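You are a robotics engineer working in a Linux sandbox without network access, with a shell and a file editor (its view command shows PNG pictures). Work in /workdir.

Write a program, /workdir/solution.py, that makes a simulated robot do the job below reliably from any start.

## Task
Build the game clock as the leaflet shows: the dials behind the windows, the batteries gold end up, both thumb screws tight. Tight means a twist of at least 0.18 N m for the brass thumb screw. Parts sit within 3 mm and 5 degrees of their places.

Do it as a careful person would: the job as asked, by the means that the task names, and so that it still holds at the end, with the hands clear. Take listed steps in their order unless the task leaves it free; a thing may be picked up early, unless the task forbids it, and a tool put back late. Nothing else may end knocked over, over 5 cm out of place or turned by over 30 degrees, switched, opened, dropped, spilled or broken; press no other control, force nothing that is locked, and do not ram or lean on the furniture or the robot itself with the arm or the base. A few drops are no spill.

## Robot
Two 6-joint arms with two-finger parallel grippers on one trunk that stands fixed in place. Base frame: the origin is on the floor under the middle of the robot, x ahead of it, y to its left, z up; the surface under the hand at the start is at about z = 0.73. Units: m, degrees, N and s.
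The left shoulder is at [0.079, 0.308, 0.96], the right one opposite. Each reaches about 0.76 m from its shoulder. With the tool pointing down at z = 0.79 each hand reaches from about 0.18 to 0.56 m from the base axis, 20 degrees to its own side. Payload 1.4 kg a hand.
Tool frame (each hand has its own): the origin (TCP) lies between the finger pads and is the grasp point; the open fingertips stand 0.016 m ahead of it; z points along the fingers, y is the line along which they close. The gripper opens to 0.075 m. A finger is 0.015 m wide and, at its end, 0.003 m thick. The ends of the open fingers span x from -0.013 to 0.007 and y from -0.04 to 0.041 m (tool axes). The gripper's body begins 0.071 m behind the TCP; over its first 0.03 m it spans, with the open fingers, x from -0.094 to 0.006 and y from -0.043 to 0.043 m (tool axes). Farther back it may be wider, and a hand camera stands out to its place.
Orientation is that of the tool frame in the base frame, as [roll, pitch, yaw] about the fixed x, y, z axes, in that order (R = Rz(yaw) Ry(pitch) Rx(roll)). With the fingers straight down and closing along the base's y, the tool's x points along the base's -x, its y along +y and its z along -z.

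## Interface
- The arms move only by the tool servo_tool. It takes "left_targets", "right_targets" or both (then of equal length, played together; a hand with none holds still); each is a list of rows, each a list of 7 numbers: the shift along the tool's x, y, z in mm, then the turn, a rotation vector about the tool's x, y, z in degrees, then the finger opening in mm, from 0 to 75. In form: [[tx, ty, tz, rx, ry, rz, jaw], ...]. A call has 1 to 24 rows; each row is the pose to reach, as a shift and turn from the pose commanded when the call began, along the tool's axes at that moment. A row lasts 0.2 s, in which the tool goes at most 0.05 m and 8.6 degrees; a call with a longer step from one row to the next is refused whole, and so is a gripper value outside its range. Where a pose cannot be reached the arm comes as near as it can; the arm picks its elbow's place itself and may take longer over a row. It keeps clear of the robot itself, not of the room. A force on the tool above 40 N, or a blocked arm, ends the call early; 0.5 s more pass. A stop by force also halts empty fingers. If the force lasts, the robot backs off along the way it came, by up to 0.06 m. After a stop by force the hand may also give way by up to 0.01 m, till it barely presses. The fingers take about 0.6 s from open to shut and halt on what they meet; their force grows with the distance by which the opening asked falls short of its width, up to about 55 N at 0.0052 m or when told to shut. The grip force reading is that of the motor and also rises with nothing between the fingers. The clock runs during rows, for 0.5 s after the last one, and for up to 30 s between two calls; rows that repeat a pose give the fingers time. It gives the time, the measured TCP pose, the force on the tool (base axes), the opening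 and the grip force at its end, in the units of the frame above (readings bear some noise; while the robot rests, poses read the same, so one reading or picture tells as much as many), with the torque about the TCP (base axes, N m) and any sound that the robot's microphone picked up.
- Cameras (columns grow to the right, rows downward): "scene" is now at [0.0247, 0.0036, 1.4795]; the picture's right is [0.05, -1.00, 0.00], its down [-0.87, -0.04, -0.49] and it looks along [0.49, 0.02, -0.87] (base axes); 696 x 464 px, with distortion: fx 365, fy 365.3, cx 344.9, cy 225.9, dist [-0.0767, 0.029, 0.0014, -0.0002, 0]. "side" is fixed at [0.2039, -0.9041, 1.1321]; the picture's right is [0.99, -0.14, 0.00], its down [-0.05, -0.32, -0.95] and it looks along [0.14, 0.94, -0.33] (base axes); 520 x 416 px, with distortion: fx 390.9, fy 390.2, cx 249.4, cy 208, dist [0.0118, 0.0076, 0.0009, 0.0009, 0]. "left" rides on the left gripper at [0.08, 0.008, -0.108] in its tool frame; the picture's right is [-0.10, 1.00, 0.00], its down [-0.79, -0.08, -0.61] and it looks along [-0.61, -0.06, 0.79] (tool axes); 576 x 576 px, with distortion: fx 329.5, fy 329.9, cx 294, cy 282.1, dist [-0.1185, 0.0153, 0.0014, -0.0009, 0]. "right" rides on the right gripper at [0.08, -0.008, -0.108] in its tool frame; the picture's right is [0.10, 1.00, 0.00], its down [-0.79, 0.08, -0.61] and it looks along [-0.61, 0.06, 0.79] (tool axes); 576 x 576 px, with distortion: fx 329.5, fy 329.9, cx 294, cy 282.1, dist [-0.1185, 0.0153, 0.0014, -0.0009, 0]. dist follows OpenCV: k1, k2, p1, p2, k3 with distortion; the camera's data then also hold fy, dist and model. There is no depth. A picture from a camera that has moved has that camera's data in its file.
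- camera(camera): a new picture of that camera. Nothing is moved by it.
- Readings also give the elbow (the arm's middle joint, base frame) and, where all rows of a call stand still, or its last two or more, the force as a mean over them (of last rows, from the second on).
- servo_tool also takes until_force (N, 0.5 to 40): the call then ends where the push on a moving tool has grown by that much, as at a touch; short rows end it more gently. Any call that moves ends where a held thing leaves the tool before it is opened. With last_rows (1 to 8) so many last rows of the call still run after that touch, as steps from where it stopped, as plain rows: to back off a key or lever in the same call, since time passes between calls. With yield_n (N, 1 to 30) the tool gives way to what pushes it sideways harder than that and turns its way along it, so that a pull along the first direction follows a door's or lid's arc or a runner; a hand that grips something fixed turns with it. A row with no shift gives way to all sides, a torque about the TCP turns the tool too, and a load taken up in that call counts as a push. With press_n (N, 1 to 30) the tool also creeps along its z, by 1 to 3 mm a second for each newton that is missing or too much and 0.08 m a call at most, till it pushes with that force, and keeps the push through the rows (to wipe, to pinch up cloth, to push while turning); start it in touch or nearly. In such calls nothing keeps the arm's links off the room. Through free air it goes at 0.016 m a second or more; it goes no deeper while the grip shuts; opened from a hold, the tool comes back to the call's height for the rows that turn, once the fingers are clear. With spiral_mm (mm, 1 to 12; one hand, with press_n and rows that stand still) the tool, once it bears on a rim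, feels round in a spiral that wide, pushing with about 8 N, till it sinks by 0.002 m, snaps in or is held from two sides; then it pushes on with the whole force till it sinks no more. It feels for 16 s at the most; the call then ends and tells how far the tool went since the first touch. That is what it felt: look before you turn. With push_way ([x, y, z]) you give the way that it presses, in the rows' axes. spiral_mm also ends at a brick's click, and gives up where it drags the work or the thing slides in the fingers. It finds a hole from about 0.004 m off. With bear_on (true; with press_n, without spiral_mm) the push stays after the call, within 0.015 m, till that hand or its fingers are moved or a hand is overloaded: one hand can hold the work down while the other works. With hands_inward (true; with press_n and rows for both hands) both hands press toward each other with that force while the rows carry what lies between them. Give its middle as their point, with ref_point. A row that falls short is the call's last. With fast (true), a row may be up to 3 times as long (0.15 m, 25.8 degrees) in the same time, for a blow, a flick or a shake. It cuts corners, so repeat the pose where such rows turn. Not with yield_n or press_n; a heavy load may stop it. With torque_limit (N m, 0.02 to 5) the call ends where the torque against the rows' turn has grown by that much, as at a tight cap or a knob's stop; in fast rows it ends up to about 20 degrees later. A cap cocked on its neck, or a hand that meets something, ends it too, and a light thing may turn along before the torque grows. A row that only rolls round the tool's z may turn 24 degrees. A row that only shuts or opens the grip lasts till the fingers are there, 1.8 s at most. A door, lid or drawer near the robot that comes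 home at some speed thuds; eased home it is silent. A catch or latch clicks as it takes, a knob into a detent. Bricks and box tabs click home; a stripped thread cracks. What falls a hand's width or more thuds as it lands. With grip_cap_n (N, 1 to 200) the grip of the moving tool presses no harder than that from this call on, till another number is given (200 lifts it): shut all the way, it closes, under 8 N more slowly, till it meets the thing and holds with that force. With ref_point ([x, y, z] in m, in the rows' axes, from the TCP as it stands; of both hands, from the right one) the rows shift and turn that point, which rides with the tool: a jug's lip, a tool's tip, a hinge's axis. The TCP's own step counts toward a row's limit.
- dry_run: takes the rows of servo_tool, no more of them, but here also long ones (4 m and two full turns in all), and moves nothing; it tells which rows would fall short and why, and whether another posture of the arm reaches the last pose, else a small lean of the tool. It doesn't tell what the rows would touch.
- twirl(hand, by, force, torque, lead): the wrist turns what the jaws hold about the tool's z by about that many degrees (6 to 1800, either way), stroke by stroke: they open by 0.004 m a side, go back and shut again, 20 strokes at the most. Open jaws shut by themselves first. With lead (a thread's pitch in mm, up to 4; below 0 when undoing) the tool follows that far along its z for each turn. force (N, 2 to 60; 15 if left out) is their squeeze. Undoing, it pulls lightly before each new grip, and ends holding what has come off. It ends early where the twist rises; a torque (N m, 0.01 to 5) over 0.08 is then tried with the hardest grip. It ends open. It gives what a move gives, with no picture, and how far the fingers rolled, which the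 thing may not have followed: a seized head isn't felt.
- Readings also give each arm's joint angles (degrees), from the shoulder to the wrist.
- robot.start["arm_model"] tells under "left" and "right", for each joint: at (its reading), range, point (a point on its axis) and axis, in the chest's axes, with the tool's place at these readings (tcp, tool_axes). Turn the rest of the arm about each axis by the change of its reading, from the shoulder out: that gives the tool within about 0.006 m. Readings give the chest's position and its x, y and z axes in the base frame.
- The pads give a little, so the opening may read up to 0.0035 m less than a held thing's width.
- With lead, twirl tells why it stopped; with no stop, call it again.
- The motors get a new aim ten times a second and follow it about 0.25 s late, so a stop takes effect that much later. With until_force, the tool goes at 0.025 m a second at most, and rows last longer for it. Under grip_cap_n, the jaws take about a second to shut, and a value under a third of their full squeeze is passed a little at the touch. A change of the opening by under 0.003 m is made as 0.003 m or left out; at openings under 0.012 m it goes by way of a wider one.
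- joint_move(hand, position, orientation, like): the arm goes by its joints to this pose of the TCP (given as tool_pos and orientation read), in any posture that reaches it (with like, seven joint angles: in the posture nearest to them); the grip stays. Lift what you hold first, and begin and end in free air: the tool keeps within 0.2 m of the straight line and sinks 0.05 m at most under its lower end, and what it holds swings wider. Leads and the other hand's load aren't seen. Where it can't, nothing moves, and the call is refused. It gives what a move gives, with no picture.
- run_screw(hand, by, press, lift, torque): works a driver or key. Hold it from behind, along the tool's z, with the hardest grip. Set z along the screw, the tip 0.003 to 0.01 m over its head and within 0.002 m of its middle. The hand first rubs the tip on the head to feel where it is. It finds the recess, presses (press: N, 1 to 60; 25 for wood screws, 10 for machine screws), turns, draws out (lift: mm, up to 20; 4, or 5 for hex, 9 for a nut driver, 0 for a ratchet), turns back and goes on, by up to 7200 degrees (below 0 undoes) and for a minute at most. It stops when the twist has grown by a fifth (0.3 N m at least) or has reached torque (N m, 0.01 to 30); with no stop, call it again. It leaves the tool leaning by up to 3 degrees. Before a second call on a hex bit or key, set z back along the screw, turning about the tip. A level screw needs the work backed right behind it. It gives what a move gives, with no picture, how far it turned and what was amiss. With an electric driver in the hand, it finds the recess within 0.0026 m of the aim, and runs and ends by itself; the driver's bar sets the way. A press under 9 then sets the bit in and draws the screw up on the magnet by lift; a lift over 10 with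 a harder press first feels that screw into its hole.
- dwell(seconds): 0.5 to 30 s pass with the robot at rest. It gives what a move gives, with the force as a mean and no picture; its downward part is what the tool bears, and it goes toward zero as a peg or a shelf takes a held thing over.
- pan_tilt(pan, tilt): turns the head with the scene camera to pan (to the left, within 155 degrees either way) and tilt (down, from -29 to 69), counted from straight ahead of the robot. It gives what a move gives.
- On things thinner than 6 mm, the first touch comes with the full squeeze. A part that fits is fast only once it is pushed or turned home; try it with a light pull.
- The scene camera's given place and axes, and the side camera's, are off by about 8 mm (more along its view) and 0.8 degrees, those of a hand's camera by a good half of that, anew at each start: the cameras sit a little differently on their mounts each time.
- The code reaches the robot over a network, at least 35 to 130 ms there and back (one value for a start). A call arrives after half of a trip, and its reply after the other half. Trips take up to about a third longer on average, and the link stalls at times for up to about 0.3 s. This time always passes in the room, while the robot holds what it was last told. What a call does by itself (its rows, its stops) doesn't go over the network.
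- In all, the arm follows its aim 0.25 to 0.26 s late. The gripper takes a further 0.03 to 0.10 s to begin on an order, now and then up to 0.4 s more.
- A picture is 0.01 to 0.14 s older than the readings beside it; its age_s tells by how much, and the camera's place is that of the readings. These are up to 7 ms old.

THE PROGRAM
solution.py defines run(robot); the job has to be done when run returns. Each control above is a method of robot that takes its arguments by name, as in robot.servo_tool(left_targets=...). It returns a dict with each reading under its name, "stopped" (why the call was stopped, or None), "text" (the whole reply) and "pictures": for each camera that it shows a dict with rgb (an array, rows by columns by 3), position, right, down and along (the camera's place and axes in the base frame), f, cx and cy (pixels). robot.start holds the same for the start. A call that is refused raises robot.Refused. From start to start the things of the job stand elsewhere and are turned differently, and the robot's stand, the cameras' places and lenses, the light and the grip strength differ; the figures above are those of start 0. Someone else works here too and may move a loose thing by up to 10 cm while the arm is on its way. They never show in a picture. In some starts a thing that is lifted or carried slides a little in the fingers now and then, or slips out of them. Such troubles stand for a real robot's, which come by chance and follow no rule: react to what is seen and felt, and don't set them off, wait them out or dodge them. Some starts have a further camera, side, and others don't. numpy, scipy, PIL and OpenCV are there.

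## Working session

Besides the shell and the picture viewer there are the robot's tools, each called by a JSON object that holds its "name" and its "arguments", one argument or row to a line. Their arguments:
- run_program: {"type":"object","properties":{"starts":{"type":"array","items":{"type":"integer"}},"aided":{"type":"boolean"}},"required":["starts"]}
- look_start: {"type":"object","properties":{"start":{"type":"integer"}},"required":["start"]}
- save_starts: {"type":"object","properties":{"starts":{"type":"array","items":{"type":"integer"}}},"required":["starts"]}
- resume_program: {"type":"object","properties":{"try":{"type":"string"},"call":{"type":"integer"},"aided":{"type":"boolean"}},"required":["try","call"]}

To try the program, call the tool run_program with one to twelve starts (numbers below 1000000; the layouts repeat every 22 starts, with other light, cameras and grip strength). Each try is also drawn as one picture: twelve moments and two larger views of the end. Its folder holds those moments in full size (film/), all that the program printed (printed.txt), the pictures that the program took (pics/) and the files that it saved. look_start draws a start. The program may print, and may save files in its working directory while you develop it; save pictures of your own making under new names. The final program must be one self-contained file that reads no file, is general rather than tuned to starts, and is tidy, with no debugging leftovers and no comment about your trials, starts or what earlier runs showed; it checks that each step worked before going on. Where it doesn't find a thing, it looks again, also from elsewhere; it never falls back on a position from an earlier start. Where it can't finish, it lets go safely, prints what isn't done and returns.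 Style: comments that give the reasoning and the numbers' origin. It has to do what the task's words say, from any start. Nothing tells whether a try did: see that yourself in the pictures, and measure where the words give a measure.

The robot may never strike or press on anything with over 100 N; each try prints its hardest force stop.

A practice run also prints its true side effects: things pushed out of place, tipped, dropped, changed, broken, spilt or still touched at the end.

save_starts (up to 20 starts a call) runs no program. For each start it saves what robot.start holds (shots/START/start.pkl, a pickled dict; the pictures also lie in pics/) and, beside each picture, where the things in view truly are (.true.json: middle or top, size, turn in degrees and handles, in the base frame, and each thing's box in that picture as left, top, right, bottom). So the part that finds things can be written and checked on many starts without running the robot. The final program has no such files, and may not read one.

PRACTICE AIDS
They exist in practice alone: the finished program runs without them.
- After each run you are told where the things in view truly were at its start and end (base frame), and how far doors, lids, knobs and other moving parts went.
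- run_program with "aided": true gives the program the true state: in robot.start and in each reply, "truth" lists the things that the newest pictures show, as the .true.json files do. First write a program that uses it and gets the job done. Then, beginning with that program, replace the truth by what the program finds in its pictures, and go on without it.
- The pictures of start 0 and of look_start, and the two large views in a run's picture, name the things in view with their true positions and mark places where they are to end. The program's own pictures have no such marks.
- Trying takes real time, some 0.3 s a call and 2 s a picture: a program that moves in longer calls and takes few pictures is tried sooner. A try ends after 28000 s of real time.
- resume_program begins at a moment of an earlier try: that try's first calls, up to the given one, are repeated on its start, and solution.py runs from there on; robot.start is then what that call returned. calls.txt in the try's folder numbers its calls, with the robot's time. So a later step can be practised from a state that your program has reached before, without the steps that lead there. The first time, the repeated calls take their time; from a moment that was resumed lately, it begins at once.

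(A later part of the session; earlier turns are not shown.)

View /workdir/v/all0.png

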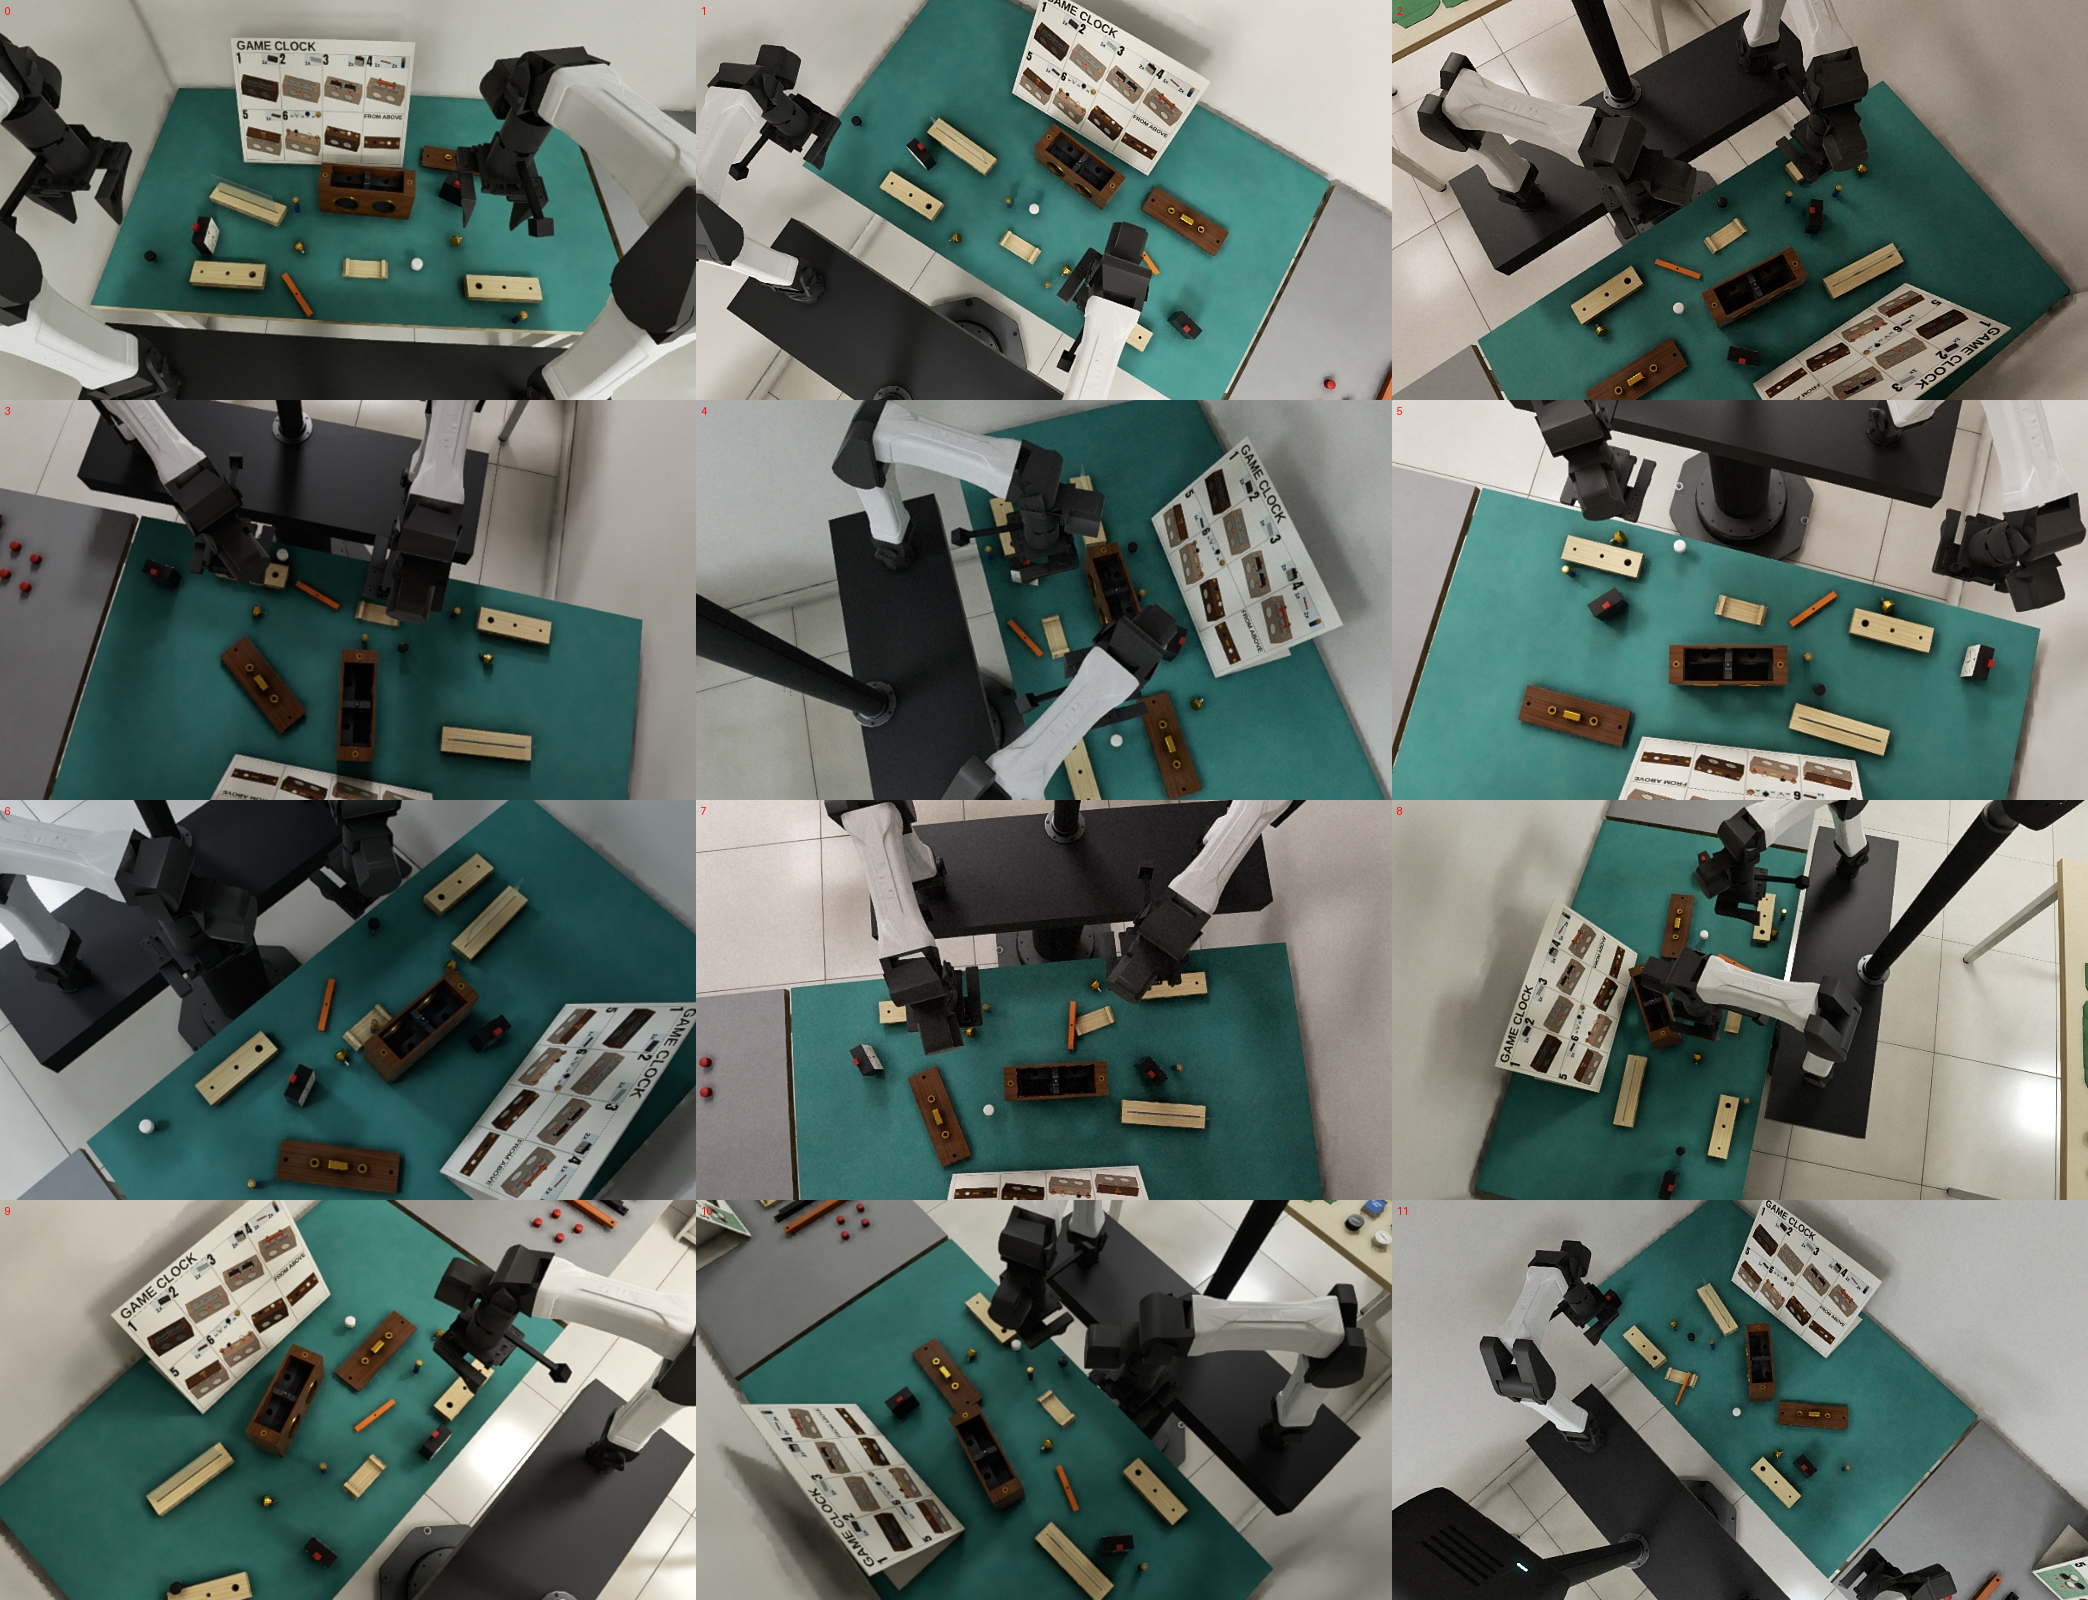

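View /workdir/v/all1.png

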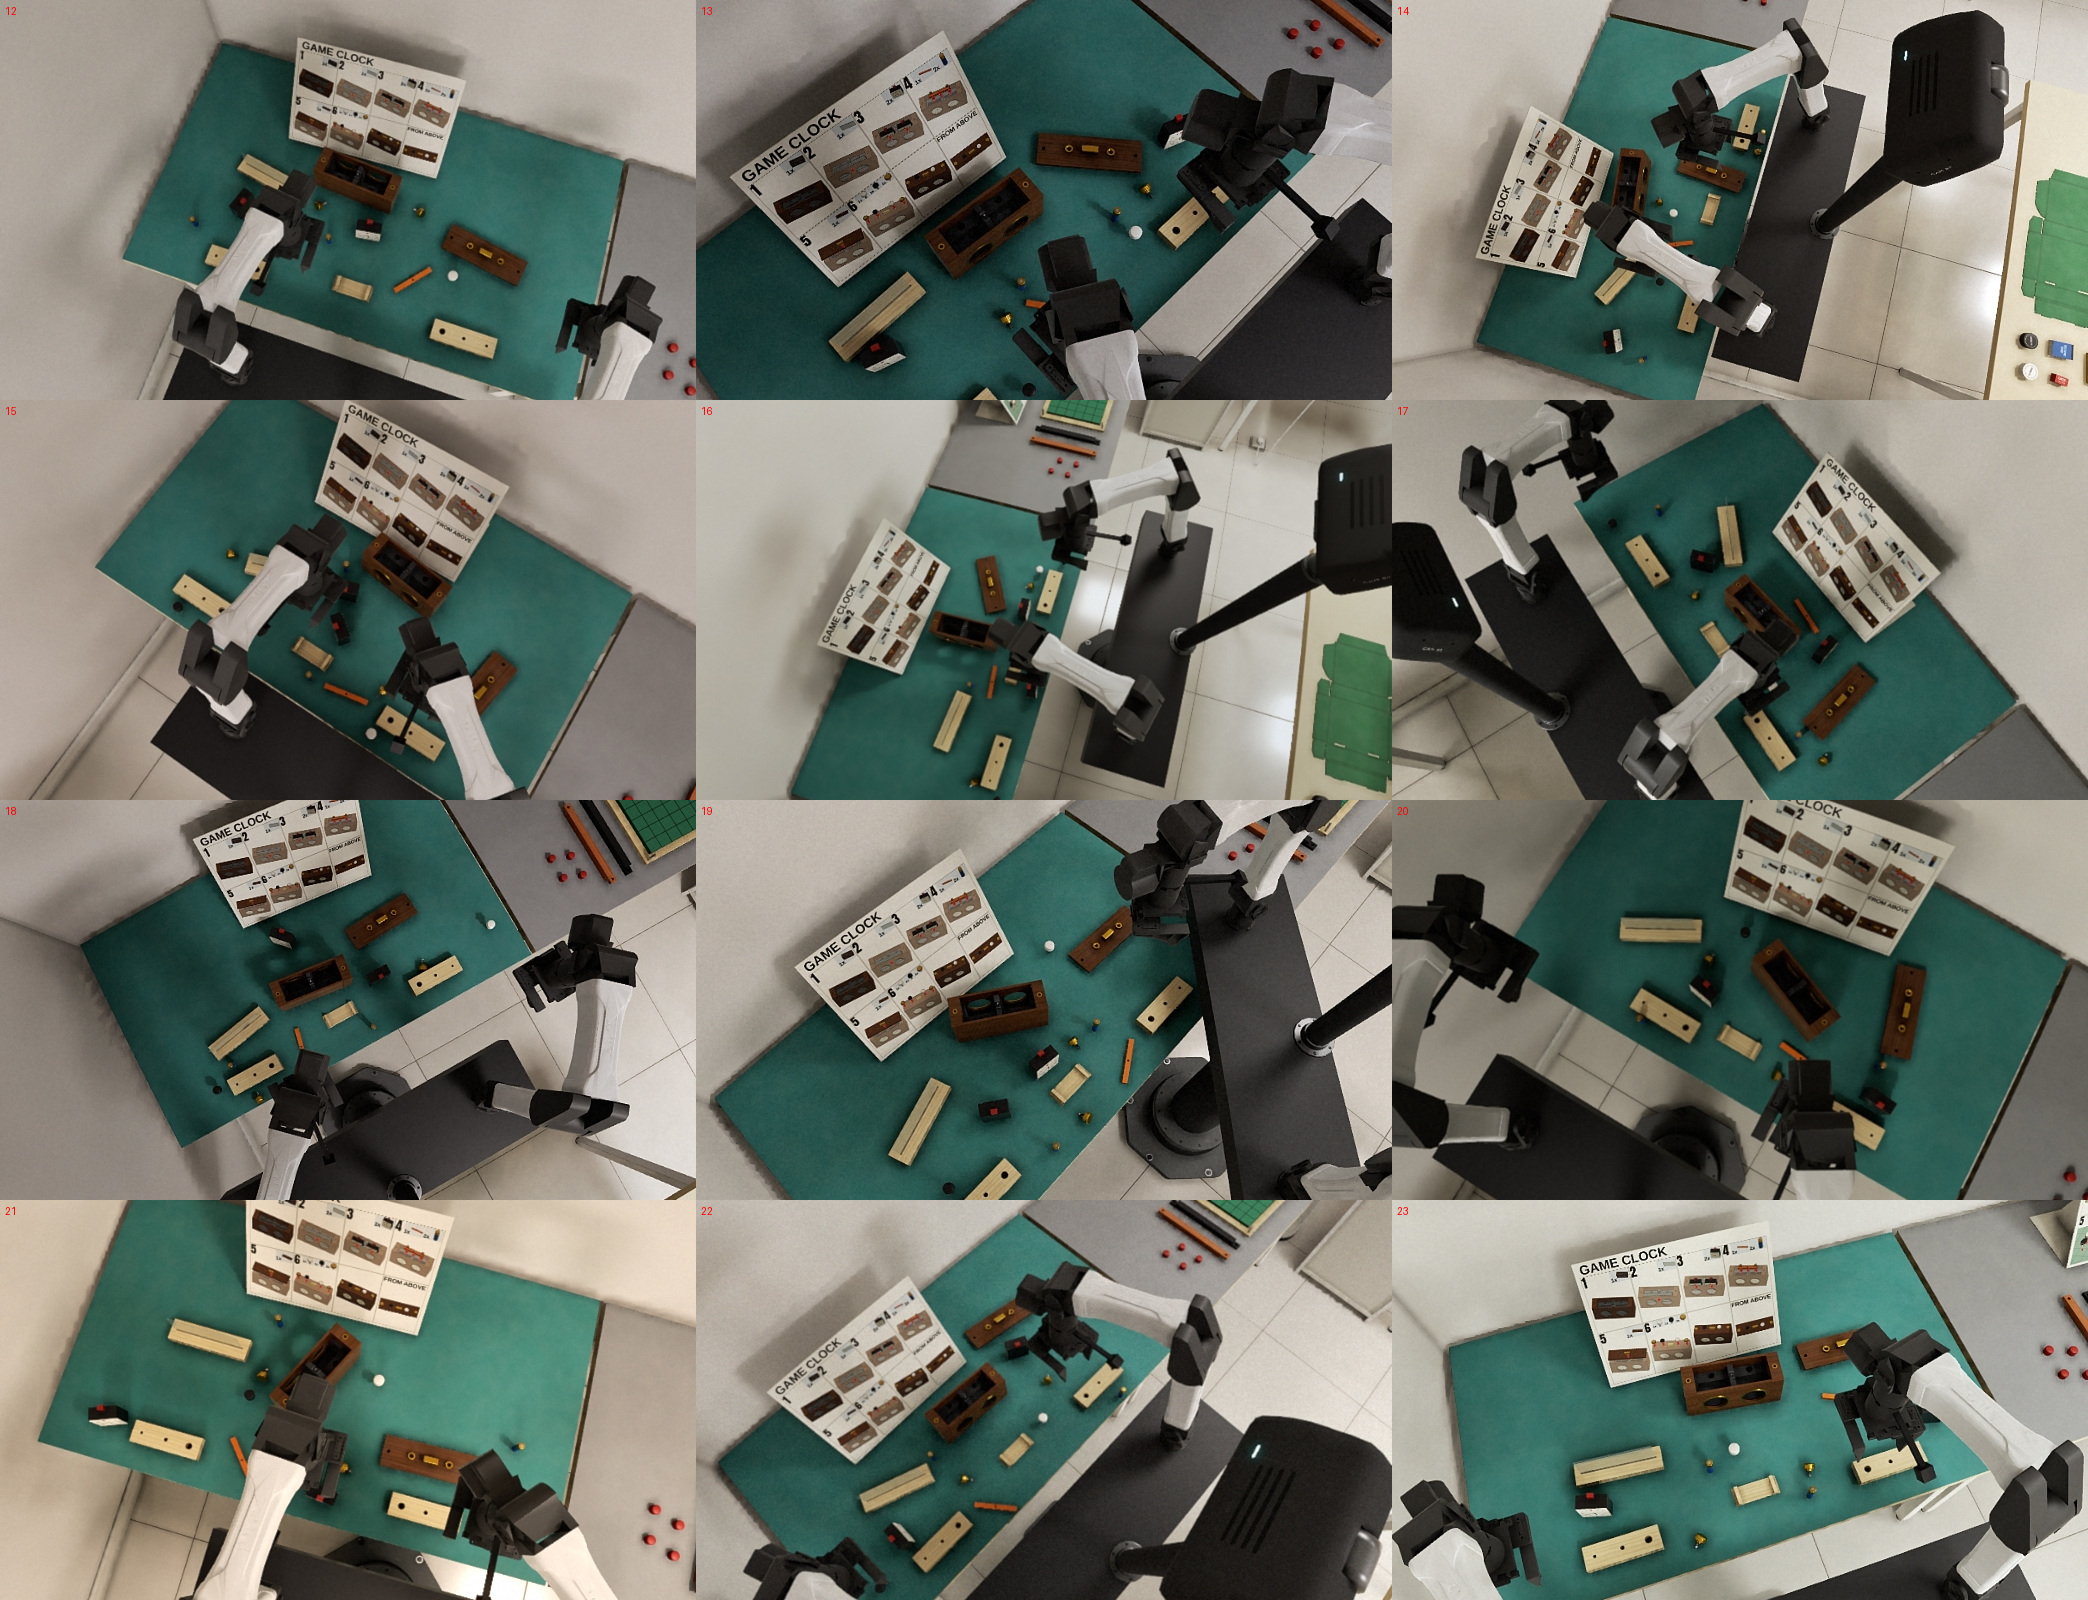

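```bash
cd /workdir; python3 -c "
import pickle, numpy as np
np.set_printoptions(precision=3,suppress=True,linewidth=200)
for s in range(0,40):
    S=pickle.load(open(f'shots/{s}/start.pkl','rb'))
    p=S['pictures']
    print(s,'sc',p['scene']['rgb'].shape[:2],p['scene']['f'],p['scene']['position'],'head' ,S.get('head pan, tilt'),'| L',p['left']['rgb'].shape[:2],p['left']['f'],p['left']['dist'][:2],p['left']['model'],'| R',p['right']['f'],'side' in p, S['chest position'][2], S['left_tool_pos'],S['right_tool_pos'])
"; pip list 2>/dev/null | head -40; which gcc g++ cc; lscpu | egrep 'Model name|Flags' | cut -c1-900
```

```text
0 sc (464, 696) 365.0 [0.025 0.004 1.48 ] head [2.9, 60.8] | L (576, 576) 329.5 [-0.118  0.015] radial | R 329.5 True 0.9601 [0.2931, 0.4153, 1.0093] [0.3305, -0.2163, 0.9862]
1 sc (464, 696) 476.0 [ 0.264 -0.158  1.885] head None | L (576, 576) 329.5 [-0.118  0.015] radial | R 329.5 True 0.9599 [0.2887, 0.4202, 0.9837] [0.3203, -0.2304, 1.0161]
2 sc (464, 696) 465.2 [ 0.604 -0.149  1.791] head None | L (576, 576) 329.5 [-0.118  0.015] radial | R 329.5 True 0.9601 [0.3363, 0.2094, 0.9863] [0.2542, -0.1018, 1.0118]
3 sc (464, 696) 506.2 [0.586 0.246 1.831] head None | L (576, 576) 329.5 [-0.118  0.015] radial | R 329.5 True 0.9602 [0.2649, 0.2926, 1.0163] [0.2736, 0.0039, 0.9867]
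4 sc (464, 696) 473.3 [ 0.229 -0.218  1.769] head None | L (576, 576) 329.5 [-0.118  0.015] radial | R 329.5 True 0.96 [0.296, 0.1568, 0.9844] [0.3181, -0.1036, 0.9852]
5 sc (464, 696) 584.6 [0.608 0.177 1.888] head None | L (576, 576) 329.5 [-0.118  0.015] radial | R 329.5 True 0.9601 [0.2537, 0.4735, 0.9856] [0.3109, -0.1175, 0.9859]
6 sc (464, 696) 584.6 [ 0.699 -0.204  1.793] head None | L (576, 576) 329.5 [-0.118  0.015] radial | R 329.5 True 0.9601 [0.3027, 0.1421, 0.986] [0.2491, -0.115, 1.0217]
7 sc (464, 696) 472.8 [ 0.48  -0.113  1.818] head None | L (576, 576) 329.5 [-0.118  0.015] radial | R 329.5 True 0.9598 [0.2615, 0.0793, 0.9869] [0.3013, -0.254, 0.9859]
8 sc (464, 696) 405.5 [0.229 0.484 1.855] head None | L (576, 576) 329.5 [-0.118  0.015] radial | R 329.5 True 0.9598 [0.3058, 0.2492, 0.9858] [0.2702, -0.0317, 0.9865]
9 sc (464, 696) 495.7 [0.274 0.215 1.778] head None | L (576, 576) 329.5 [-0.118  0.015] radial | R 329.5 True 0.9599 [0.2815, 0.4352, 0.9845] [0.3273, -0.2182, 0.9855]
10 sc (464, 696) 449.5 [0.624 0.205 1.759] head None | L (576, 576) 329.5 [-0.118  0.015] radial | R 329.5 True 0.96 [0.264, 0.0638, 1.0118] [0.2902, -0.1657, 0.986]
11 sc (464, 696) 387.5 [ 0.215 -0.133  1.902] head None | L (576, 576) 329.5 [-0.118  0.015] radial | R 329.5 True 0.9599 [0.2438, 0.4896, 0.9842] [0.2777, -0.4371, 0.9829]
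12 sc (464, 696) 584.6 [0.054 0.028 2.215] head None | L (576, 576) 329.5 [-0.118  0.015] radial | R 329.5 True 0.96 [0.3016, 0.2563, 0.9859] [0.3082, -0.3784, 0.9832]
13 sc (464, 696) 559.1 [0.283 0.256 1.771] head None | L (576, 576) 329.5 [-0.118  0.015] radial | R 329.5 True 0.9601 [0.2926, 0.1594, 0.9856] [0.2947, -0.156, 1.0137]
14 sc (464, 696) 369.5 [0.145 0.264 1.876] head None | L (576, 576) 329.5 [-0.118  0.015] radial | R 329.5 True 0.9599 [0.3343, 0.2114, 0.9856] [0.2653, -0.0586, 1.0119]
15 sc (464, 696) 584.6 [0.072 0.032 2.121] head None | L (576, 576) 329.5 [-0.118  0.015] radial | R 329.5 True 0.9601 [0.306, 0.3009, 0.9859] [0.2722, 0.0037, 0.9872]
16 sc (464, 696) 336.5 [0.31  0.346 1.876] head None | L (576, 576) 329.5 [-0.118  0.015] radial | R 329.5 True 0.9601 [0.3341, 0.2124, 0.9859] [0.3121, -0.1223, 0.9861]
17 sc (464, 696) 532.3 [ 0.15  -0.407  2.112] head None | L (576, 576) 329.5 [-0.118  0.015] radial | R 329.5 True 0.96 [0.2861, 0.4242, 0.9833] [0.3168, -0.2343, 0.9857]
18 sc (464, 696) 387.0 [ 0.355 -0.035  1.866] head None | L (576, 576) 329.5 [-0.118  0.015] radial | R 329.5 True 0.9602 [0.2643, 0.0762, 1.011] [0.2392, -0.4837, 1.0309]
19 sc (464, 696) 476.5 [0.541 0.34  1.799] head None | L (576, 576) 329.5 [-0.118  0.015] radial | R 329.5 True 0.9601 [0.2851, 0.4264, 1.0121] [0.2779, -0.1868, 1.016]
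20 sc (464, 696) 473.5 [ 0.331 -0.025  1.815] head None | L (576, 576) 329.5 [-0.118  0.015] radial | R 329.5 True 0.9601 [0.2852, 0.4369, 0.9842] [0.3016, -0.1439, 1.0178]
21 sc (464, 696) 506.9 [0.257 0.205 1.853] head None | L (576, 576) 329.5 [-0.118  0.015] radial | R 329.5 True 0.9599 [0.2801, 0.2777, 1.0188] [0.272, -0.0256, 1.007]
22 sc (464, 696) 421.1 [0.098 0.158 1.859] head None | L (576, 576) 329.5 [-0.118  0.015] radial | R 329.5 True 0.96 [0.2917, 0.4142, 0.9839] [0.3289, -0.2184, 0.9862]
23 sc (464, 696) 543.4 [0.095 0.134 1.851] head None | L (576, 576) 329.5 [-0.118  0.015] radial | R 329.5 True 0.96 [0.2916, 0.4222, 0.9828] [0.3264, -0.2217, 0.9859]
24 sc (464, 696) 445.1 [ 0.599 -0.169  1.789] head None | L (576, 576) 329.5 [-0.118  0.015] radial | R 329.5 True 0.9599 [0.3347, 0.21, 0.9861] [0.2588, -0.0844, 0.9859]
25 sc (464, 696) 577.2 [ 0.147 -0.032  1.851] head None | L (576, 576) 329.5 [-0.118  0.015] radial | R 329.5 True 0.9601 [0.2593, 0.2995, 1.0199] [0.3968, -0.304, 0.8842]
26 sc (464, 696) 429.2 [ 0.34  -0.074  1.808] head None | L (576, 576) 329.5 [-0.118  0.015] radial | R 329.5 True 0.96 [0.3112, 0.2428, 0.9838] [0.2648, -0.0704, 0.9849]
27 sc (464, 696) 395.2 [0.213 0.428 1.818] head None | L (576, 576) 329.5 [-0.118  0.015] radial | R 329.5 True 0.9599 [0.2567, 0.4744, 0.9819] [0.3038, -0.1303, 0.9857]
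28 sc (464, 696) 584.6 [0.302 0.032 1.84 ] head None | L (576, 576) 329.5 [-0.118  0.015] radial | R 329.5 True 0.9601 [0.271, 0.4521, 1.0144] [0.307, -0.1296, 1.0071]
29 sc (464, 696) 584.6 [ 0.104 -0.121  2.139] head None | L (576, 576) 329.5 [-0.118  0.015] radial | R 329.5 True 0.96 [0.2694, 0.0543, 0.9866] [0.3014, -0.2533, 0.986]
30 sc (464, 696) 435.7 [0.135 0.361 1.877] head None | L (576, 576) 329.5 [-0.118  0.015] radial | R 329.5 True 0.9599 [0.2771, 0.1858, 1.0119] [0.2716, -0.0378, 0.9861]
31 sc (464, 696) 502.8 [0.267 0.209 1.772] head None | L (576, 576) 329.5 [-0.118  0.015] radial | R 329.5 True 0.9602 [0.2809, 0.4347, 1.0113] [0.2889, -0.1659, 0.9855]
32 sc (464, 696) 522.7 [0.281 0.083 2.205] head None | L (576, 576) 329.5 [-0.118  0.015] radial | R 329.5 True 0.9599 [0.2835, 0.4323, 0.9837] [0.29, -0.1661, 0.986]
33 sc (464, 696) 547.6 [0.301 0.181 1.871] head None | L (576, 576) 329.5 [-0.118  0.015] radial | R 329.5 True 0.96 [0.2436, 0.489, 0.985] [0.2585, -0.0835, 1.0087]
34 sc (464, 696) 521.3 [0.206 0.091 1.854] head None | L (576, 576) 329.5 [-0.118  0.015] radial | R 329.5 True 0.9601 [0.2729, 0.2844, 0.9854] [0.274, 0.0047, 0.9856]
35 sc (464, 696) 486.5 [ 0.656 -0.235  1.752] head None | L (576, 576) 329.5 [-0.118  0.015] radial | R 329.5 True 0.96 [0.2987, 0.1461, 1.0065] [0.3169, -0.1096, 0.9859]
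36 sc (464, 696) 584.6 [ 0.759 -0.085  2.152] head None | L (576, 576) 329.5 [-0.118  0.015] radial | R 329.5 True 0.96 [0.3343, 0.2111, 0.9862] [0.266, -0.0663, 0.9854]
37 sc (464, 696) 584.6 [0.469 0.134 2.148] head None | L (576, 576) 329.5 [-0.118  0.015] radial | R 329.5 True 0.9601 [0.2943, 0.2637, 0.986] [0.2701, -0.0439, 0.9856]
38 sc (464, 696) 533.3 [0.557 0.104 2.242] head None | L (576, 576) 329.5 [-0.118  0.015] radial | R 329.5 True 0.96 [0.2419, 0.4858, 0.9846] [0.3125, -0.1144, 0.9862]
39 sc (464, 696) 560.1 [ 0.149 -0.224  2.157] head None | L (576, 576) 329.5 [-0.118  0.015] radial | R 329.5 True 0.96 [0.287, 0.4246, 0.9836] [0.2859, -0.1719, 1.0286]which: no gcc in (/usr/local/sbin:/usr/local/bin:/usr/sbin:/usr/bin:/sbin:/bin)
which: no g++ in (/usr/local/sbin:/usr/local/bin:/usr/sbin:/usr/bin:/sbin:/bin)
which: no cc in (/usr/local/sbin:/usr/local/bin:/usr/sbin:/usr/bin:/sbin:/bin)
bash: lscpu: command not found
```

```bash
cd /workdir; cat > solution.py <<'EOF'
import os, sys, time, pickle
import numpy as np
from scipy.spatial.transform import Rotation as Rot

def run(robot):
    print(os.getcwd(), sys.path, os.listdir('.'), os.path.exists('/workdir/solution.py'), os.cpu_count())
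    print([a for a in dir(robot) if not a.startswith('_')])
    t=time.time()
    r=robot.servo_tool(left_targets=[[0,0,10,0,0,0,75],[0,0,20,0,0,0,75]])
    print(time.time()-t, r['text'], list(r.keys()), list(r['pictures'].keys()))
    t=time.time()
    r=robot.camera(camera='left')
    print(time.time()-t, r['text'], list(r.keys()), list(r['pictures'].keys()))
    t=time.time()
    r=robot.dry_run(left_targets=[[-100,0,0,0,0,0,75],[-300,0,0,0,0,0,75]])
    print(time.time()-t, r['text'], list(r.keys()))
    t=time.time()
    r=robot.joint_move(hand='left',position=[0.42,0.1,0.98],orientation=[180,0,180])
    print(time.time()-t, r['text'])
    r=robot.camera(camera='left')
    t=time.time()
    r=robot.joint_move(hand='left',position=[0.50,0.03,0.93],orientation=[180,0,180])
    print(time.time()-t, r['text'])
    r=robot.camera(camera='left')
    t=time.time()
    r=robot.dwell(seconds=10)
    print(time.time()-t, r['text'])
    print(robot.start.get('truth'))
    print(r.get('truth'))
EOF
```

```text
(no output)
```

{"name": "run_program", "arguments": {
  "starts": [0],
  "aided": true
}}

```text
start 0: the program crashed; ended at 2 s after 4 calls; force stops 0; side effects: none; picture: runs/003_start0/film.png
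truly, at the start (base frame, m): wooden clock case middle [0.52, -0.025, 0.782], turned -93.0 degrees; clear dial pane middle [0.498, 0.262, 0.778], turned -110.0 degrees; clock movement middle [0.393, 0.336, 0.768], turned -1.0 degrees; blue battery middle [0.491, 0.139, 0.755], turned 164.0 degrees; black clock plunger middle [0.336, 0.451, 0.75], turned -176.0 degrees; clock movement middle [0.55, -0.243, 0.768], turned 63.0 degrees; blue battery middle [0.243, -0.35, 0.755], turned -173.0 degrees; white clock plunger middle [0.35, -0.141, 0.75], turned 53.0 degrees; orange rocker bar middle [0.277, 0.116, 0.734], turned 38.0 degrees; wooden clock top middle [0.661, -0.282, 0.745], turned -98.0 degrees; brass thumb screw middle [0.382, 0.117, 0.739], turned -160.0 degrees; brass thumb screw middle [0.427, -0.243, 0.739], turned -70.0 degrees; small parts holder middle [0.31, -0.33, 0.741], turned -90.0 degrees; small parts holder middle [0.31, 0.27, 0.741], turned -90.0 degrees; rocker rest middle [0.345, -0.03, 0.736], turned -90.0 degrees; pane holder middle [0.498, 0.261, 0.74], turned -110.0 degrees
truly, at the end (base frame, m): wooden clock case middle [0.52, -0.025, 0.782], turned -93.0 degrees; clear dial pane middle [0.498, 0.262, 0.778], turned -110.0 degrees; clock movement middle [0.393, 0.336, 0.768], turned -1.0 degrees; blue battery middle [0.491, 0.139, 0.755], turned 164.0 degrees; black clock plunger middle [0.336, 0.451, 0.75], turned -176.0 degrees; clock movement middle [0.55, -0.243, 0.768], turned 63.0 degrees; blue battery middle [0.243, -0.35, 0.755], turned -173.0 degrees; white clock plunger middle [0.35, -0.141, 0.75], turned 53.0 degrees; orange rocker bar middle [0.277, 0.116, 0.734], turned 38.0 degrees; wooden clock top middle [0.661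, -0.282, 0.745], turned -98.0 degrees; brass thumb screw middle [0.382, 0.117, 0.739], turned -160.0 degrees; brass thumb screw middle [0.427, -0.243, 0.739], turned -70.0 degrees; small parts holder middle [0.31, -0.33, 0.741], turned -90.0 degrees; small parts holder middle [0.31, 0.27, 0.741], turned -90.0 degrees; rocker rest middle [0.345, -0.03, 0.736], turned -90.0 degrees; pane holder middle [0.498, 0.261, 0.74], turned -110.0 degrees
['Refused', 'start']
1.5840928554534912 time_s: 1.5
left_tool_pos: [0.2931, 0.4156, 0.9902]
left_orientation: [179.4, -0.5, -179.7]
left_contact_force: [3.0, -0.2, 0.8]
left_ft_torque: [-0.04, 0.04, 0.02]
left_width: 0.075
left_grip_force: 0.0
left_joint angles: [-22.3, 6.4, 0.0, 95.7, 78.2, 90.7, -22.0]
left_elbow: [0.1062, 0.3193, 1.2219]
right_tool_pos: [0.3306, -0.2165, 0.9862]
right_orientation: [179.4, 0.3, -180.0]
right_contact_force: [0.0, 0.3, 0.2]
right_ft_torque: [0.0, -0.01, -0.01]
right_width: 0.075
right_grip_force: 0.1
right_joint angles: [14.6, 11.3, 0.0, 90.8, 77.6, 89.5, 14.6]
right_elbow: [0.1291, -0.2821, 1.219]
left joints allow a turn about the tool's z of: [100.0, -150.0]
chest position: [0.0001, -0.0, 0.9601]
chest axes: [[1.0, 0.0, 0.0], [0.0, 1.0, 0.0], [0.0, 0.0, 1.0]]
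head pan, tilt: [2.9, 60.8] ['stopped', 'text', 'time_s', 'left_tool_pos', 'left_orientation', 'left_contact_force', 'left_ft_torque', 'left_width', 'left_grip_force', 'left_joint angles', 'left_elbow', 'right_tool_pos', 'right_orientation', 'right_contact_force', 'right_ft_torque', 'right_width', 'right_grip_force', 'right_joint angles', 'right_elbow', "left joints allow a turn about the tool's z of", 'chest position', 'chest axes', 'head pan, tilt', 'truth', 'pictures'] []
0.9039592742919922 taken ['stopped', 'text', 'taken', 'truth', 'pictures'] ['left']
0.19371914863586426 left hand would fall short: row 2 (row 2: joint 4 at its end (1 is at the shoulder); short by 0.176 m and 0.0 degrees; no clear posture reaches the last pose from here) ['stopped', 'text', 'left hand would fall short', 'truth', 'pictures']
Traceback (most recent call last):
  File "solution.py", line 18, in run
    r=robot.joint_move(hand='left',position=[0.42,0.1,0.98],orientation=[180,0,180])
Refused: it found no way there; nothing moved
```

```bash
cd /workdir; ls -R runs/003_start0 | head -40; cat runs/003_start0/calls.txt; mkdir -p dev; python3 -c "
import pickle, numpy as np
from scipy.spatial.transform import Rotation as Rot
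np.set_printoptions(precision=4,suppress=True,linewidth=200)
# bring the model to zero readings to read off the geometry
for s in [0,1,2,25]:
  S=pickle.load(open(f'shots/{s}/start.pkl','rb'))
  for h in ['left','right']:
    m=S['arm_model'][h]
    P=np.array(m['point']);A=np.array(m['axis']);at=np.array(m['at']);tcp=np.array(m['tcp']);R=np.array(m['tool_axes']).T
    tgt=np.array([0,0,0,90,90,90,0.])
    for j in range(7):
        if j==2: continue
        Q=Rot.from_rotvec(A[j]*np.radians(tgt[j]-at[j])).as_matrix()
        for k in range(j+1,7):
            P[k]=P[j]+Q@(P[k]-P[j]);A[k]=Q@A[k]
        tcp=P[j]+Q@(tcp-P[j]);R=Q@R
    print(s,h,P.ravel(),tcp)
    if s==0: print(A.ravel(),R.ravel())
"
```

```text
runs/003_start0:
calls.txt
film
film.png
pics
printed.txt
solution.py

runs/003_start0/film:
00_0s.png
01_0s.png
02_0s.png
03_0s.png
04_0s.png
05_0s.png
06_2s.png
07_2s.png
08_2s.png
09_2s.png
10_2s.png
11_2s.png

runs/003_start0/pics:
000_left.json
000_left.png
000_right.json
000_right.png
000_scene.json
000_scene.png
000_side.json
000_side.png
002_left.json
002_left.png
1 1.5 s servo_tool
2 1.6 s camera
3 1.7 s dry_run
0 left [ 0.06    0.3    -0.0409  0.08    0.2999  0.      0.08    0.2999  0.      0.08    0.3     0.2641  0.325   0.2999  0.324   0.3645  0.3     0.25    0.325   0.2999  0.2147] [0.281  0.2999 0.0837]
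[ 0.      0.     -1.      0.0001  1.      0.      0.      0.      0.      0.0001  1.     -0.      0.0001  1.     -0.      1.     -0.0001 -0.0001  0.0001 -0.0001  1.    ] [-1.      0.     -0.0001  0.0001  1.      0.0001  0.0001  0.0001 -1.    ]
0 right [ 0.06   -0.3    -0.0409  0.08   -0.2999  0.      0.08   -0.2999  0.      0.08   -0.3     0.264   0.325  -0.3     0.324   0.3644 -0.3     0.25    0.325  -0.3     0.2147] [ 0.281  -0.3     0.0837]
[ 0.      0.      1.     -0.0001  1.      0.      0.      0.      0.     -0.0001  1.     -0.     -0.0001  1.     -0.     -1.      0.     -0.0002  0.0002  0.0001 -1.    ] [-1.     -0.      0.0002 -0.0001  1.      0.0001 -0.0002  0.0001 -1.    ]
1 left [ 0.06    0.3    -0.0409  0.08    0.2999  0.      0.08    0.2999  0.      0.08    0.3     0.264   0.3251  0.3     0.324   0.3645  0.3     0.2499  0.325   0.3001  0.2147] [0.281  0.3    0.0837]
1 right [ 0.06   -0.3    -0.0409  0.08   -0.2999  0.      0.08   -0.2999  0.      0.08   -0.2999  0.264   0.3251 -0.3     0.324   0.3646 -0.2999  0.25    0.325  -0.3     0.2147] [ 0.281  -0.2999  0.0837]
2 left [ 0.06    0.3    -0.0409  0.08    0.3     0.      0.08    0.3     0.      0.08    0.3     0.264   0.3249  0.3     0.324   0.3645  0.3     0.25    0.325   0.3     0.2147] [0.281  0.3    0.0837]
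2 right [ 0.06   -0.3    -0.0409  0.08   -0.2999  0.      0.08   -0.2999  0.      0.08   -0.3     0.264   0.325  -0.3     0.324   0.3645 -0.3     0.25    0.325  -0.3     0.2147] [ 0.281  -0.2999  0.0837]
25 left [ 0.06    0.3    -0.0409  0.08    0.2999 -0.      0.08    0.2999 -0.      0.08    0.3     0.264   0.325   0.3     0.324   0.3645  0.3     0.25    0.325   0.3     0.2147] [0.281  0.2999 0.0837]
25 right [ 0.06   -0.3    -0.0409  0.08   -0.3     0.      0.08   -0.3     0.      0.08   -0.3     0.264   0.325  -0.3     0.324   0.3645 -0.3     0.2499  0.325  -0.3     0.2147] [ 0.281  -0.3001  0.0837]
```

```bash
cd /workdir; cat > dev/kin0.py <<'EOF'
import numpy as np
from scipy.spatial.transform import Rotation as Rot
def rx(a): c,s=np.cos(a),np.sin(a); return np.array([[1,0,0],[0,c,-s],[0,s,c]])
def ry(a): c,s=np.cos(a),np.sin(a); return np.array([[c,0,s],[0,1,0],[-s,0,c]])
def rz(a): c,s=np.cos(a),np.sin(a); return np.array([[c,-s,0],[s,c,0],[0,0,1]])
DOWN=np.diag([-1.,1,-1])
LO=np.radians([-148,-88,-88,-178,-88,-118]); HI=np.radians([173,118,85,-2,88,118])
def qn(hand,j):
    j=np.radians(np.array(j,float)); s=-1 if hand=='left' else 1
    return np.array([s*j[0],j[1],j[3]-np.pi/2,j[4]-np.pi/2,-s*(j[5]-np.pi/2),-s*j[6]])
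def fk(hand,q):
    p=np.array([0.06,0.3 if hand=='left' else -0.3,0.96]);R=rz(q[0])
    p=p+R@[0.02,0,0];R=R@ry(q[1]);p=p+R@[0,0,0.264];R=R@ry(q[2]);p=p+R@[0.245,0,0.06];R=R@ry(q[3])
    p=p+R@[0,0,-0.074];R=R@rx(q[4])@rz(q[5]);p=p+R@[-0.044,0,-0.1663]
    return p,R@DOWN
def ik(hand,p,R):
    M=R@DOWN; W=p-M@[-0.044,0,-0.1663]-[0.06,0.3 if hand=='left' else -0.3,0.96]
    q1=np.arctan2(W[1],W[0]); N=rz(-q1)@M
    pitch=np.arctan2(N[0,2],N[2,2]); q5=-np.arcsin(N[1,2]); q6=np.arctan2(N[1,0],N[1,1])
    r=np.hypot(W[0],W[1])-0.02+0.074*np.sin(pitch); z=W[2]+0.074*np.cos(pitch)
    L1=0.264;L2=np.hypot(.245,.06);d=np.hypot(r,z)
    c=(d*d-L1*L1-L2*L2)/(2*L1*L2)
    if abs(c)>1: return None
    e=np.arccos(c); q2=np.arctan2(r,z)-np.arctan2(L2*np.sin(e),L1+L2*np.cos(e)); q3=e-np.arctan2(.245,.06)
    q=np.array([q1,q2,q3,pitch-q2-q3,q5,q6])
    if (q<LO).any() or (q>HI).any(): return None
    return q
EOF
python3 -c "
import sys; sys.path.insert(0,'dev')
from kin0 import *
import pickle
np.set_printoptions(precision=4,suppress=True,linewidth=200)
for s in [0,25]:
  S=pickle.load(open(f'shots/{s}/start.pkl','rb'))
  for h in ['left','right']:
    q=qn(h,S['arm_model'][h]['at']);p,R=fk(h,q);print(p,S[h+'_tool_pos'],Rot.from_matrix(R).as_euler('xyz',degrees=True),S[h+'_orientation'],np.degrees(ik(h,p,R)-q))
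for yaw in [0,90]:
 print('yaw',yaw)
 for pitch in [15,0,-15,-30,-45,-60,-80]:
  out=[]
  for z in [0.745,0.79,0.84,0.87,0.90,0.93,0.96,1.0,1.05,1.1]:
    rs=[r for r in np.arange(0.05,0.9,0.005) if ik('right',np.array([0.06+r,-0.3,z]),ry(np.radians(pitch))@rz(np.radians(yaw))@DOWN) is not None]
    out.append(f'{z}:{rs[0]:.2f}-{rs[-1]:.3f}' if rs else f'{z}:none')
  print(pitch,' '.join(out))
"
```

```text
[0.293  0.4153 1.0092] [0.2931, 0.4153, 1.0093] [ 179.3712   -0.2857 -179.6986] [179.4, -0.3, -179.7] [ 0. -0.  0. -0.  0.  0.]
[ 0.3304 -0.2164  0.9861] [0.3305, -0.2163, 0.9862] [ 179.4277    0.2542 -179.9196] [179.4, 0.3, -179.9] [ 0. -0.  0. -0. -0. -0.]
[0.2593 0.2997 1.02  ] [0.2593, 0.2995, 1.0199] [179.9803   0.64   179.92  ] [180.0, 0.6, 179.9] [-0. -0.  0. -0.  0.  0.]
[ 0.3972 -0.3039  0.8841] [0.3968, -0.304, 0.8842] [-179.4888    0.1767  180.    ] [-179.5, 0.2, -180.0] [-0. -0. -0.  0. -0.  0.]
yaw 0
15 0.745:0.05-0.430 0.79:0.05-0.420 0.84:0.05-0.400 0.87:0.05-0.385 0.9:0.05-0.360 0.93:0.05-0.330 0.96:0.05-0.285 1.0:none 1.05:none 1.1:none
0 0.745:0.06-0.490 0.79:0.05-0.485 0.84:0.05-0.475 0.87:0.05-0.465 0.9:0.05-0.450 0.93:0.05-0.430 0.96:0.05-0.405 1.0:0.09-0.350 1.05:none 1.1:none
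-15 0.745:0.12-0.555 0.79:0.08-0.550 0.84:0.05-0.540 0.87:0.05-0.530 0.9:0.05-0.520 0.93:0.05-0.505 0.96:0.05-0.490 1.0:0.07-0.465 1.05:0.12-0.410 1.1:none
-30 0.745:0.19-0.615 0.79:0.16-0.610 0.84:0.07-0.605 0.87:0.06-0.595 0.9:0.05-0.585 0.93:0.05-0.575 0.96:0.05-0.560 1.0:0.05-0.540 1.05:0.07-0.505 1.1:0.12-0.460
-45 0.745:0.24-0.670 0.79:0.24-0.670 0.84:0.18-0.665 0.87:0.13-0.660 0.9:0.11-0.655 0.93:0.09-0.645 0.96:0.09-0.630 1.0:0.09-0.615 1.05:0.09-0.585 1.1:0.09-0.545
-60 0.745:0.33-0.715 0.79:0.29-0.720 0.84:0.28-0.720 0.87:0.26-0.715 0.9:0.18-0.710 0.93:0.16-0.705 0.96:0.15-0.695 1.0:0.12-0.680 1.05:0.12-0.655 1.1:0.12-0.625
-80 0.745:0.51-0.745 0.79:0.48-0.755 0.84:0.43-0.760 0.87:0.37-0.765 0.9:0.33-0.760 0.93:0.31-0.760 0.96:0.23-0.755 1.0:0.21-0.745 1.05:0.18-0.730 1.1:0.16-0.710
yaw 90
15 0.745:0.05-0.465 0.79:0.05-0.460 0.84:0.05-0.435 0.87:0.05-0.420 0.9:0.05-0.390 0.93:0.05-0.355 0.96:0.10-0.300 1.0:none 1.05:none 1.1:none
0 0.745:0.09-0.530 0.79:0.06-0.525 0.84:0.05-0.515 0.87:0.05-0.505 0.9:0.05-0.495 0.93:0.05-0.475 0.96:0.07-0.445 1.0:0.13-0.395 1.05:none 1.1:none
-15 0.745:0.16-0.595 0.79:0.13-0.590 0.84:0.05-0.580 0.87:0.05-0.575 0.9:0.05-0.565 0.93:0.06-0.555 0.96:0.07-0.540 1.0:0.09-0.515 1.05:0.14-0.465 1.1:0.26-0.350
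-30 0.745:0.22-0.650 0.79:0.21-0.650 0.84:0.05-0.645 0.87:0.05-0.640 0.9:0.07-0.630 0.93:0.08-0.620 0.96:0.09-0.610 1.0:0.10-0.590 1.05:0.12-0.555 1.1:0.15-0.515
-45 0.745:0.05-0.700 0.79:0.05-0.700 0.84:0.05-0.700 0.87:0.05-0.695 0.9:0.05-0.690 0.93:0.11-0.685 0.96:0.12-0.675 1.0:0.12-0.655 1.05:0.13-0.630 1.1:0.14-0.600
-60 0.745:0.05-0.730 0.79:0.05-0.740 0.84:0.05-0.740 0.87:0.05-0.740 0.9:0.05-0.735 0.93:0.13-0.730 0.96:0.14-0.725 1.0:0.14-0.715 1.05:0.15-0.695 1.1:0.15-0.670
-80 0.745:0.05-0.740 0.79:0.05-0.755 0.84:0.05-0.765 0.87:0.05-0.765 0.9:0.05-0.770 0.93:0.05-0.770 0.96:0.15-0.765 1.0:0.16-0.760 1.05:0.16-0.750 1.1:0.17-0.735
```

```bash
cd /workdir; cat > dev/x.py <<'EOF'
import sys, time, pickle, numpy as np
sys.path.insert(0,'/workdir/dev')
from kin0 import *
np.set_printoptions(precision=4,suppress=True,linewidth=200)
class X:
    def __init__(s,robot):
        s.r=robot; s.last=robot.start; s.log=[]; s.cmd={}; s.jaw={'left':75,'right':75}
        for h in ['left','right']: s.cmd[h]=s.pose(h)
    def pose(s,h):
        return np.array(s.last[h+'_tool_pos']),Rot.from_euler('xyz',s.last[h+'_orientation'],degrees=True).as_matrix()
    def call(s,name,**k):
        r=getattr(s.r,name)(**k)
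        if 'time_s' in r: s.last=r
        s.log.append((name,k,{a:b for a,b in r.items() if a!='text'},{h:(s.cmd[h][0].copy(),s.cmd[h][1].copy()) for h in s.cmd}))
        return r
    def save(s): pickle.dump((s.r.start,s.log),open('log.pkl','wb'))
    def jm(s,h,p,R):
        s.cmd[h]=(np.array(p,float),R)
        r=s.call('joint_move',hand=h,position=[float(v) for v in p],orientation=[float(v) for v in Rot.from_matrix(R).as_euler('xyz',degrees=True)])
        return r
    def go(s,h,p,R=None,jaw=None,step=0.03,astep=6,hold=0,**k):
        p0,R0=s.cmd[h]; p=np.array(p,float); R=R0 if R is None else R
        if jaw is not None: s.jaw[h]=jaw
        d=R0.T@(p-p0); w=Rot.from_matrix(R0.T@R).as_rotvec(degrees=True)
        n=int(max(1,np.ceil(np.linalg.norm(d)/step),np.ceil(np.linalg.norm(w)/astep)))
        if n+hold>24:
            s.go(h,(p+p0)/2,R0@Rot.from_rotvec(w/2,degrees=True).as_matrix(),jaw,step,astep,0,**k); return s.go(h,p,R,jaw,step,astep,hold,**k)
        rows=[[float(v) for v in np.r_[d*1000*min(i,n)/n,w*min(i,n)/n,s.jaw[h]]] for i in range(1,n+1+hold)]
        s.cmd[h]=(p,R)
        return s.call('servo_tool',**{h+'_targets':rows},**k)
    def show(s,h,tag=''):
        p,R=s.pose(h);pc,Rc=s.cmd[h]
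        print(tag,'t',s.last['time_s'],'p',p,'err mm',np.round((p-pc)*1000,1),'deg',np.round(Rot.from_matrix(R@Rc.T).as_rotvec(degrees=True),1),'F',s.last[h+'_contact_force'],'w',s.last[h+'_width'],s.last[h+'_grip_force'],s.last['stopped'])
    def cam(s,c): return s.call('camera',camera=c)
def ori(hand,p,pitch=0,yaw=0):
    az=np.arctan2(p[1]-(0.3 if hand=='left' else -0.3),p[0]-0.06)
    return rz(az)@ry(-np.radians(pitch))@rz(np.radians(yaw))@DOWN
EOF
cat > solution.py <<'EOF'
import sys; sys.path.insert(0,'/workdir/dev')
from x import *
def run(robot):
    x=X(robot)
    try:
        x.jm('right',[0.3,-0.4,0.98],DOWN); x.show('right')
        h='left'
        x.jm(h,[0.35,0.2,0.96],DOWN); x.show(h)
        x.go(h,[0.35,0.2,0.96],hold=2); x.show(h)
        for p,R in [([0.40,0.108,0.90],DOWN),([0.45,0.108,0.88],DOWN),([0.47,0.108,0.87],DOWN),([0.47,0.16,0.87],ry(0.1)@DOWN),([0.46,0.108,0.88],rz(-1.57)@DOWN),([0.46,0.16,0.88],rz(-1.57)@DOWN),([0.47,0.16,0.88],rz(1.3)@DOWN),
                ([0.42,0.108,0.86],ry(-0.4)@DOWN),([0.55,0.108,0.93],ry(-0.4)@DOWN),([0.64,0.16,0.96],ry(-0.7)@DOWN),([0.64,0.06,0.96],ry(-0.8)@DOWN),
                ([0.48,0.36,0.87],DOWN),([0.36,0.265,0.86],DOWN),([0.40,0.265,0.80],DOWN),([0.30,0.23,0.86],DOWN),([0.30,0.1,0.86],DOWN),([0.29,0.08,0.79],DOWN)]:
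            print(ik(h,np.array(p),R))
            t=time.time()
            x.go(h,p,R,hold=1); x.show(h,f'{time.time()-t:.1f}'); x.cam(h)
        h='right'
        for p,R in [([0.45,-0.23,0.86],DOWN),([0.49,-0.23,0.80],DOWN),([0.39,-0.19,0.81],DOWN),([0.29,-0.23,0.81],DOWN)]:
            x.go(h,p,R,hold=1); x.show(h); x.cam(h)
    finally: x.save()
EOF
```

```text
(no output)
```

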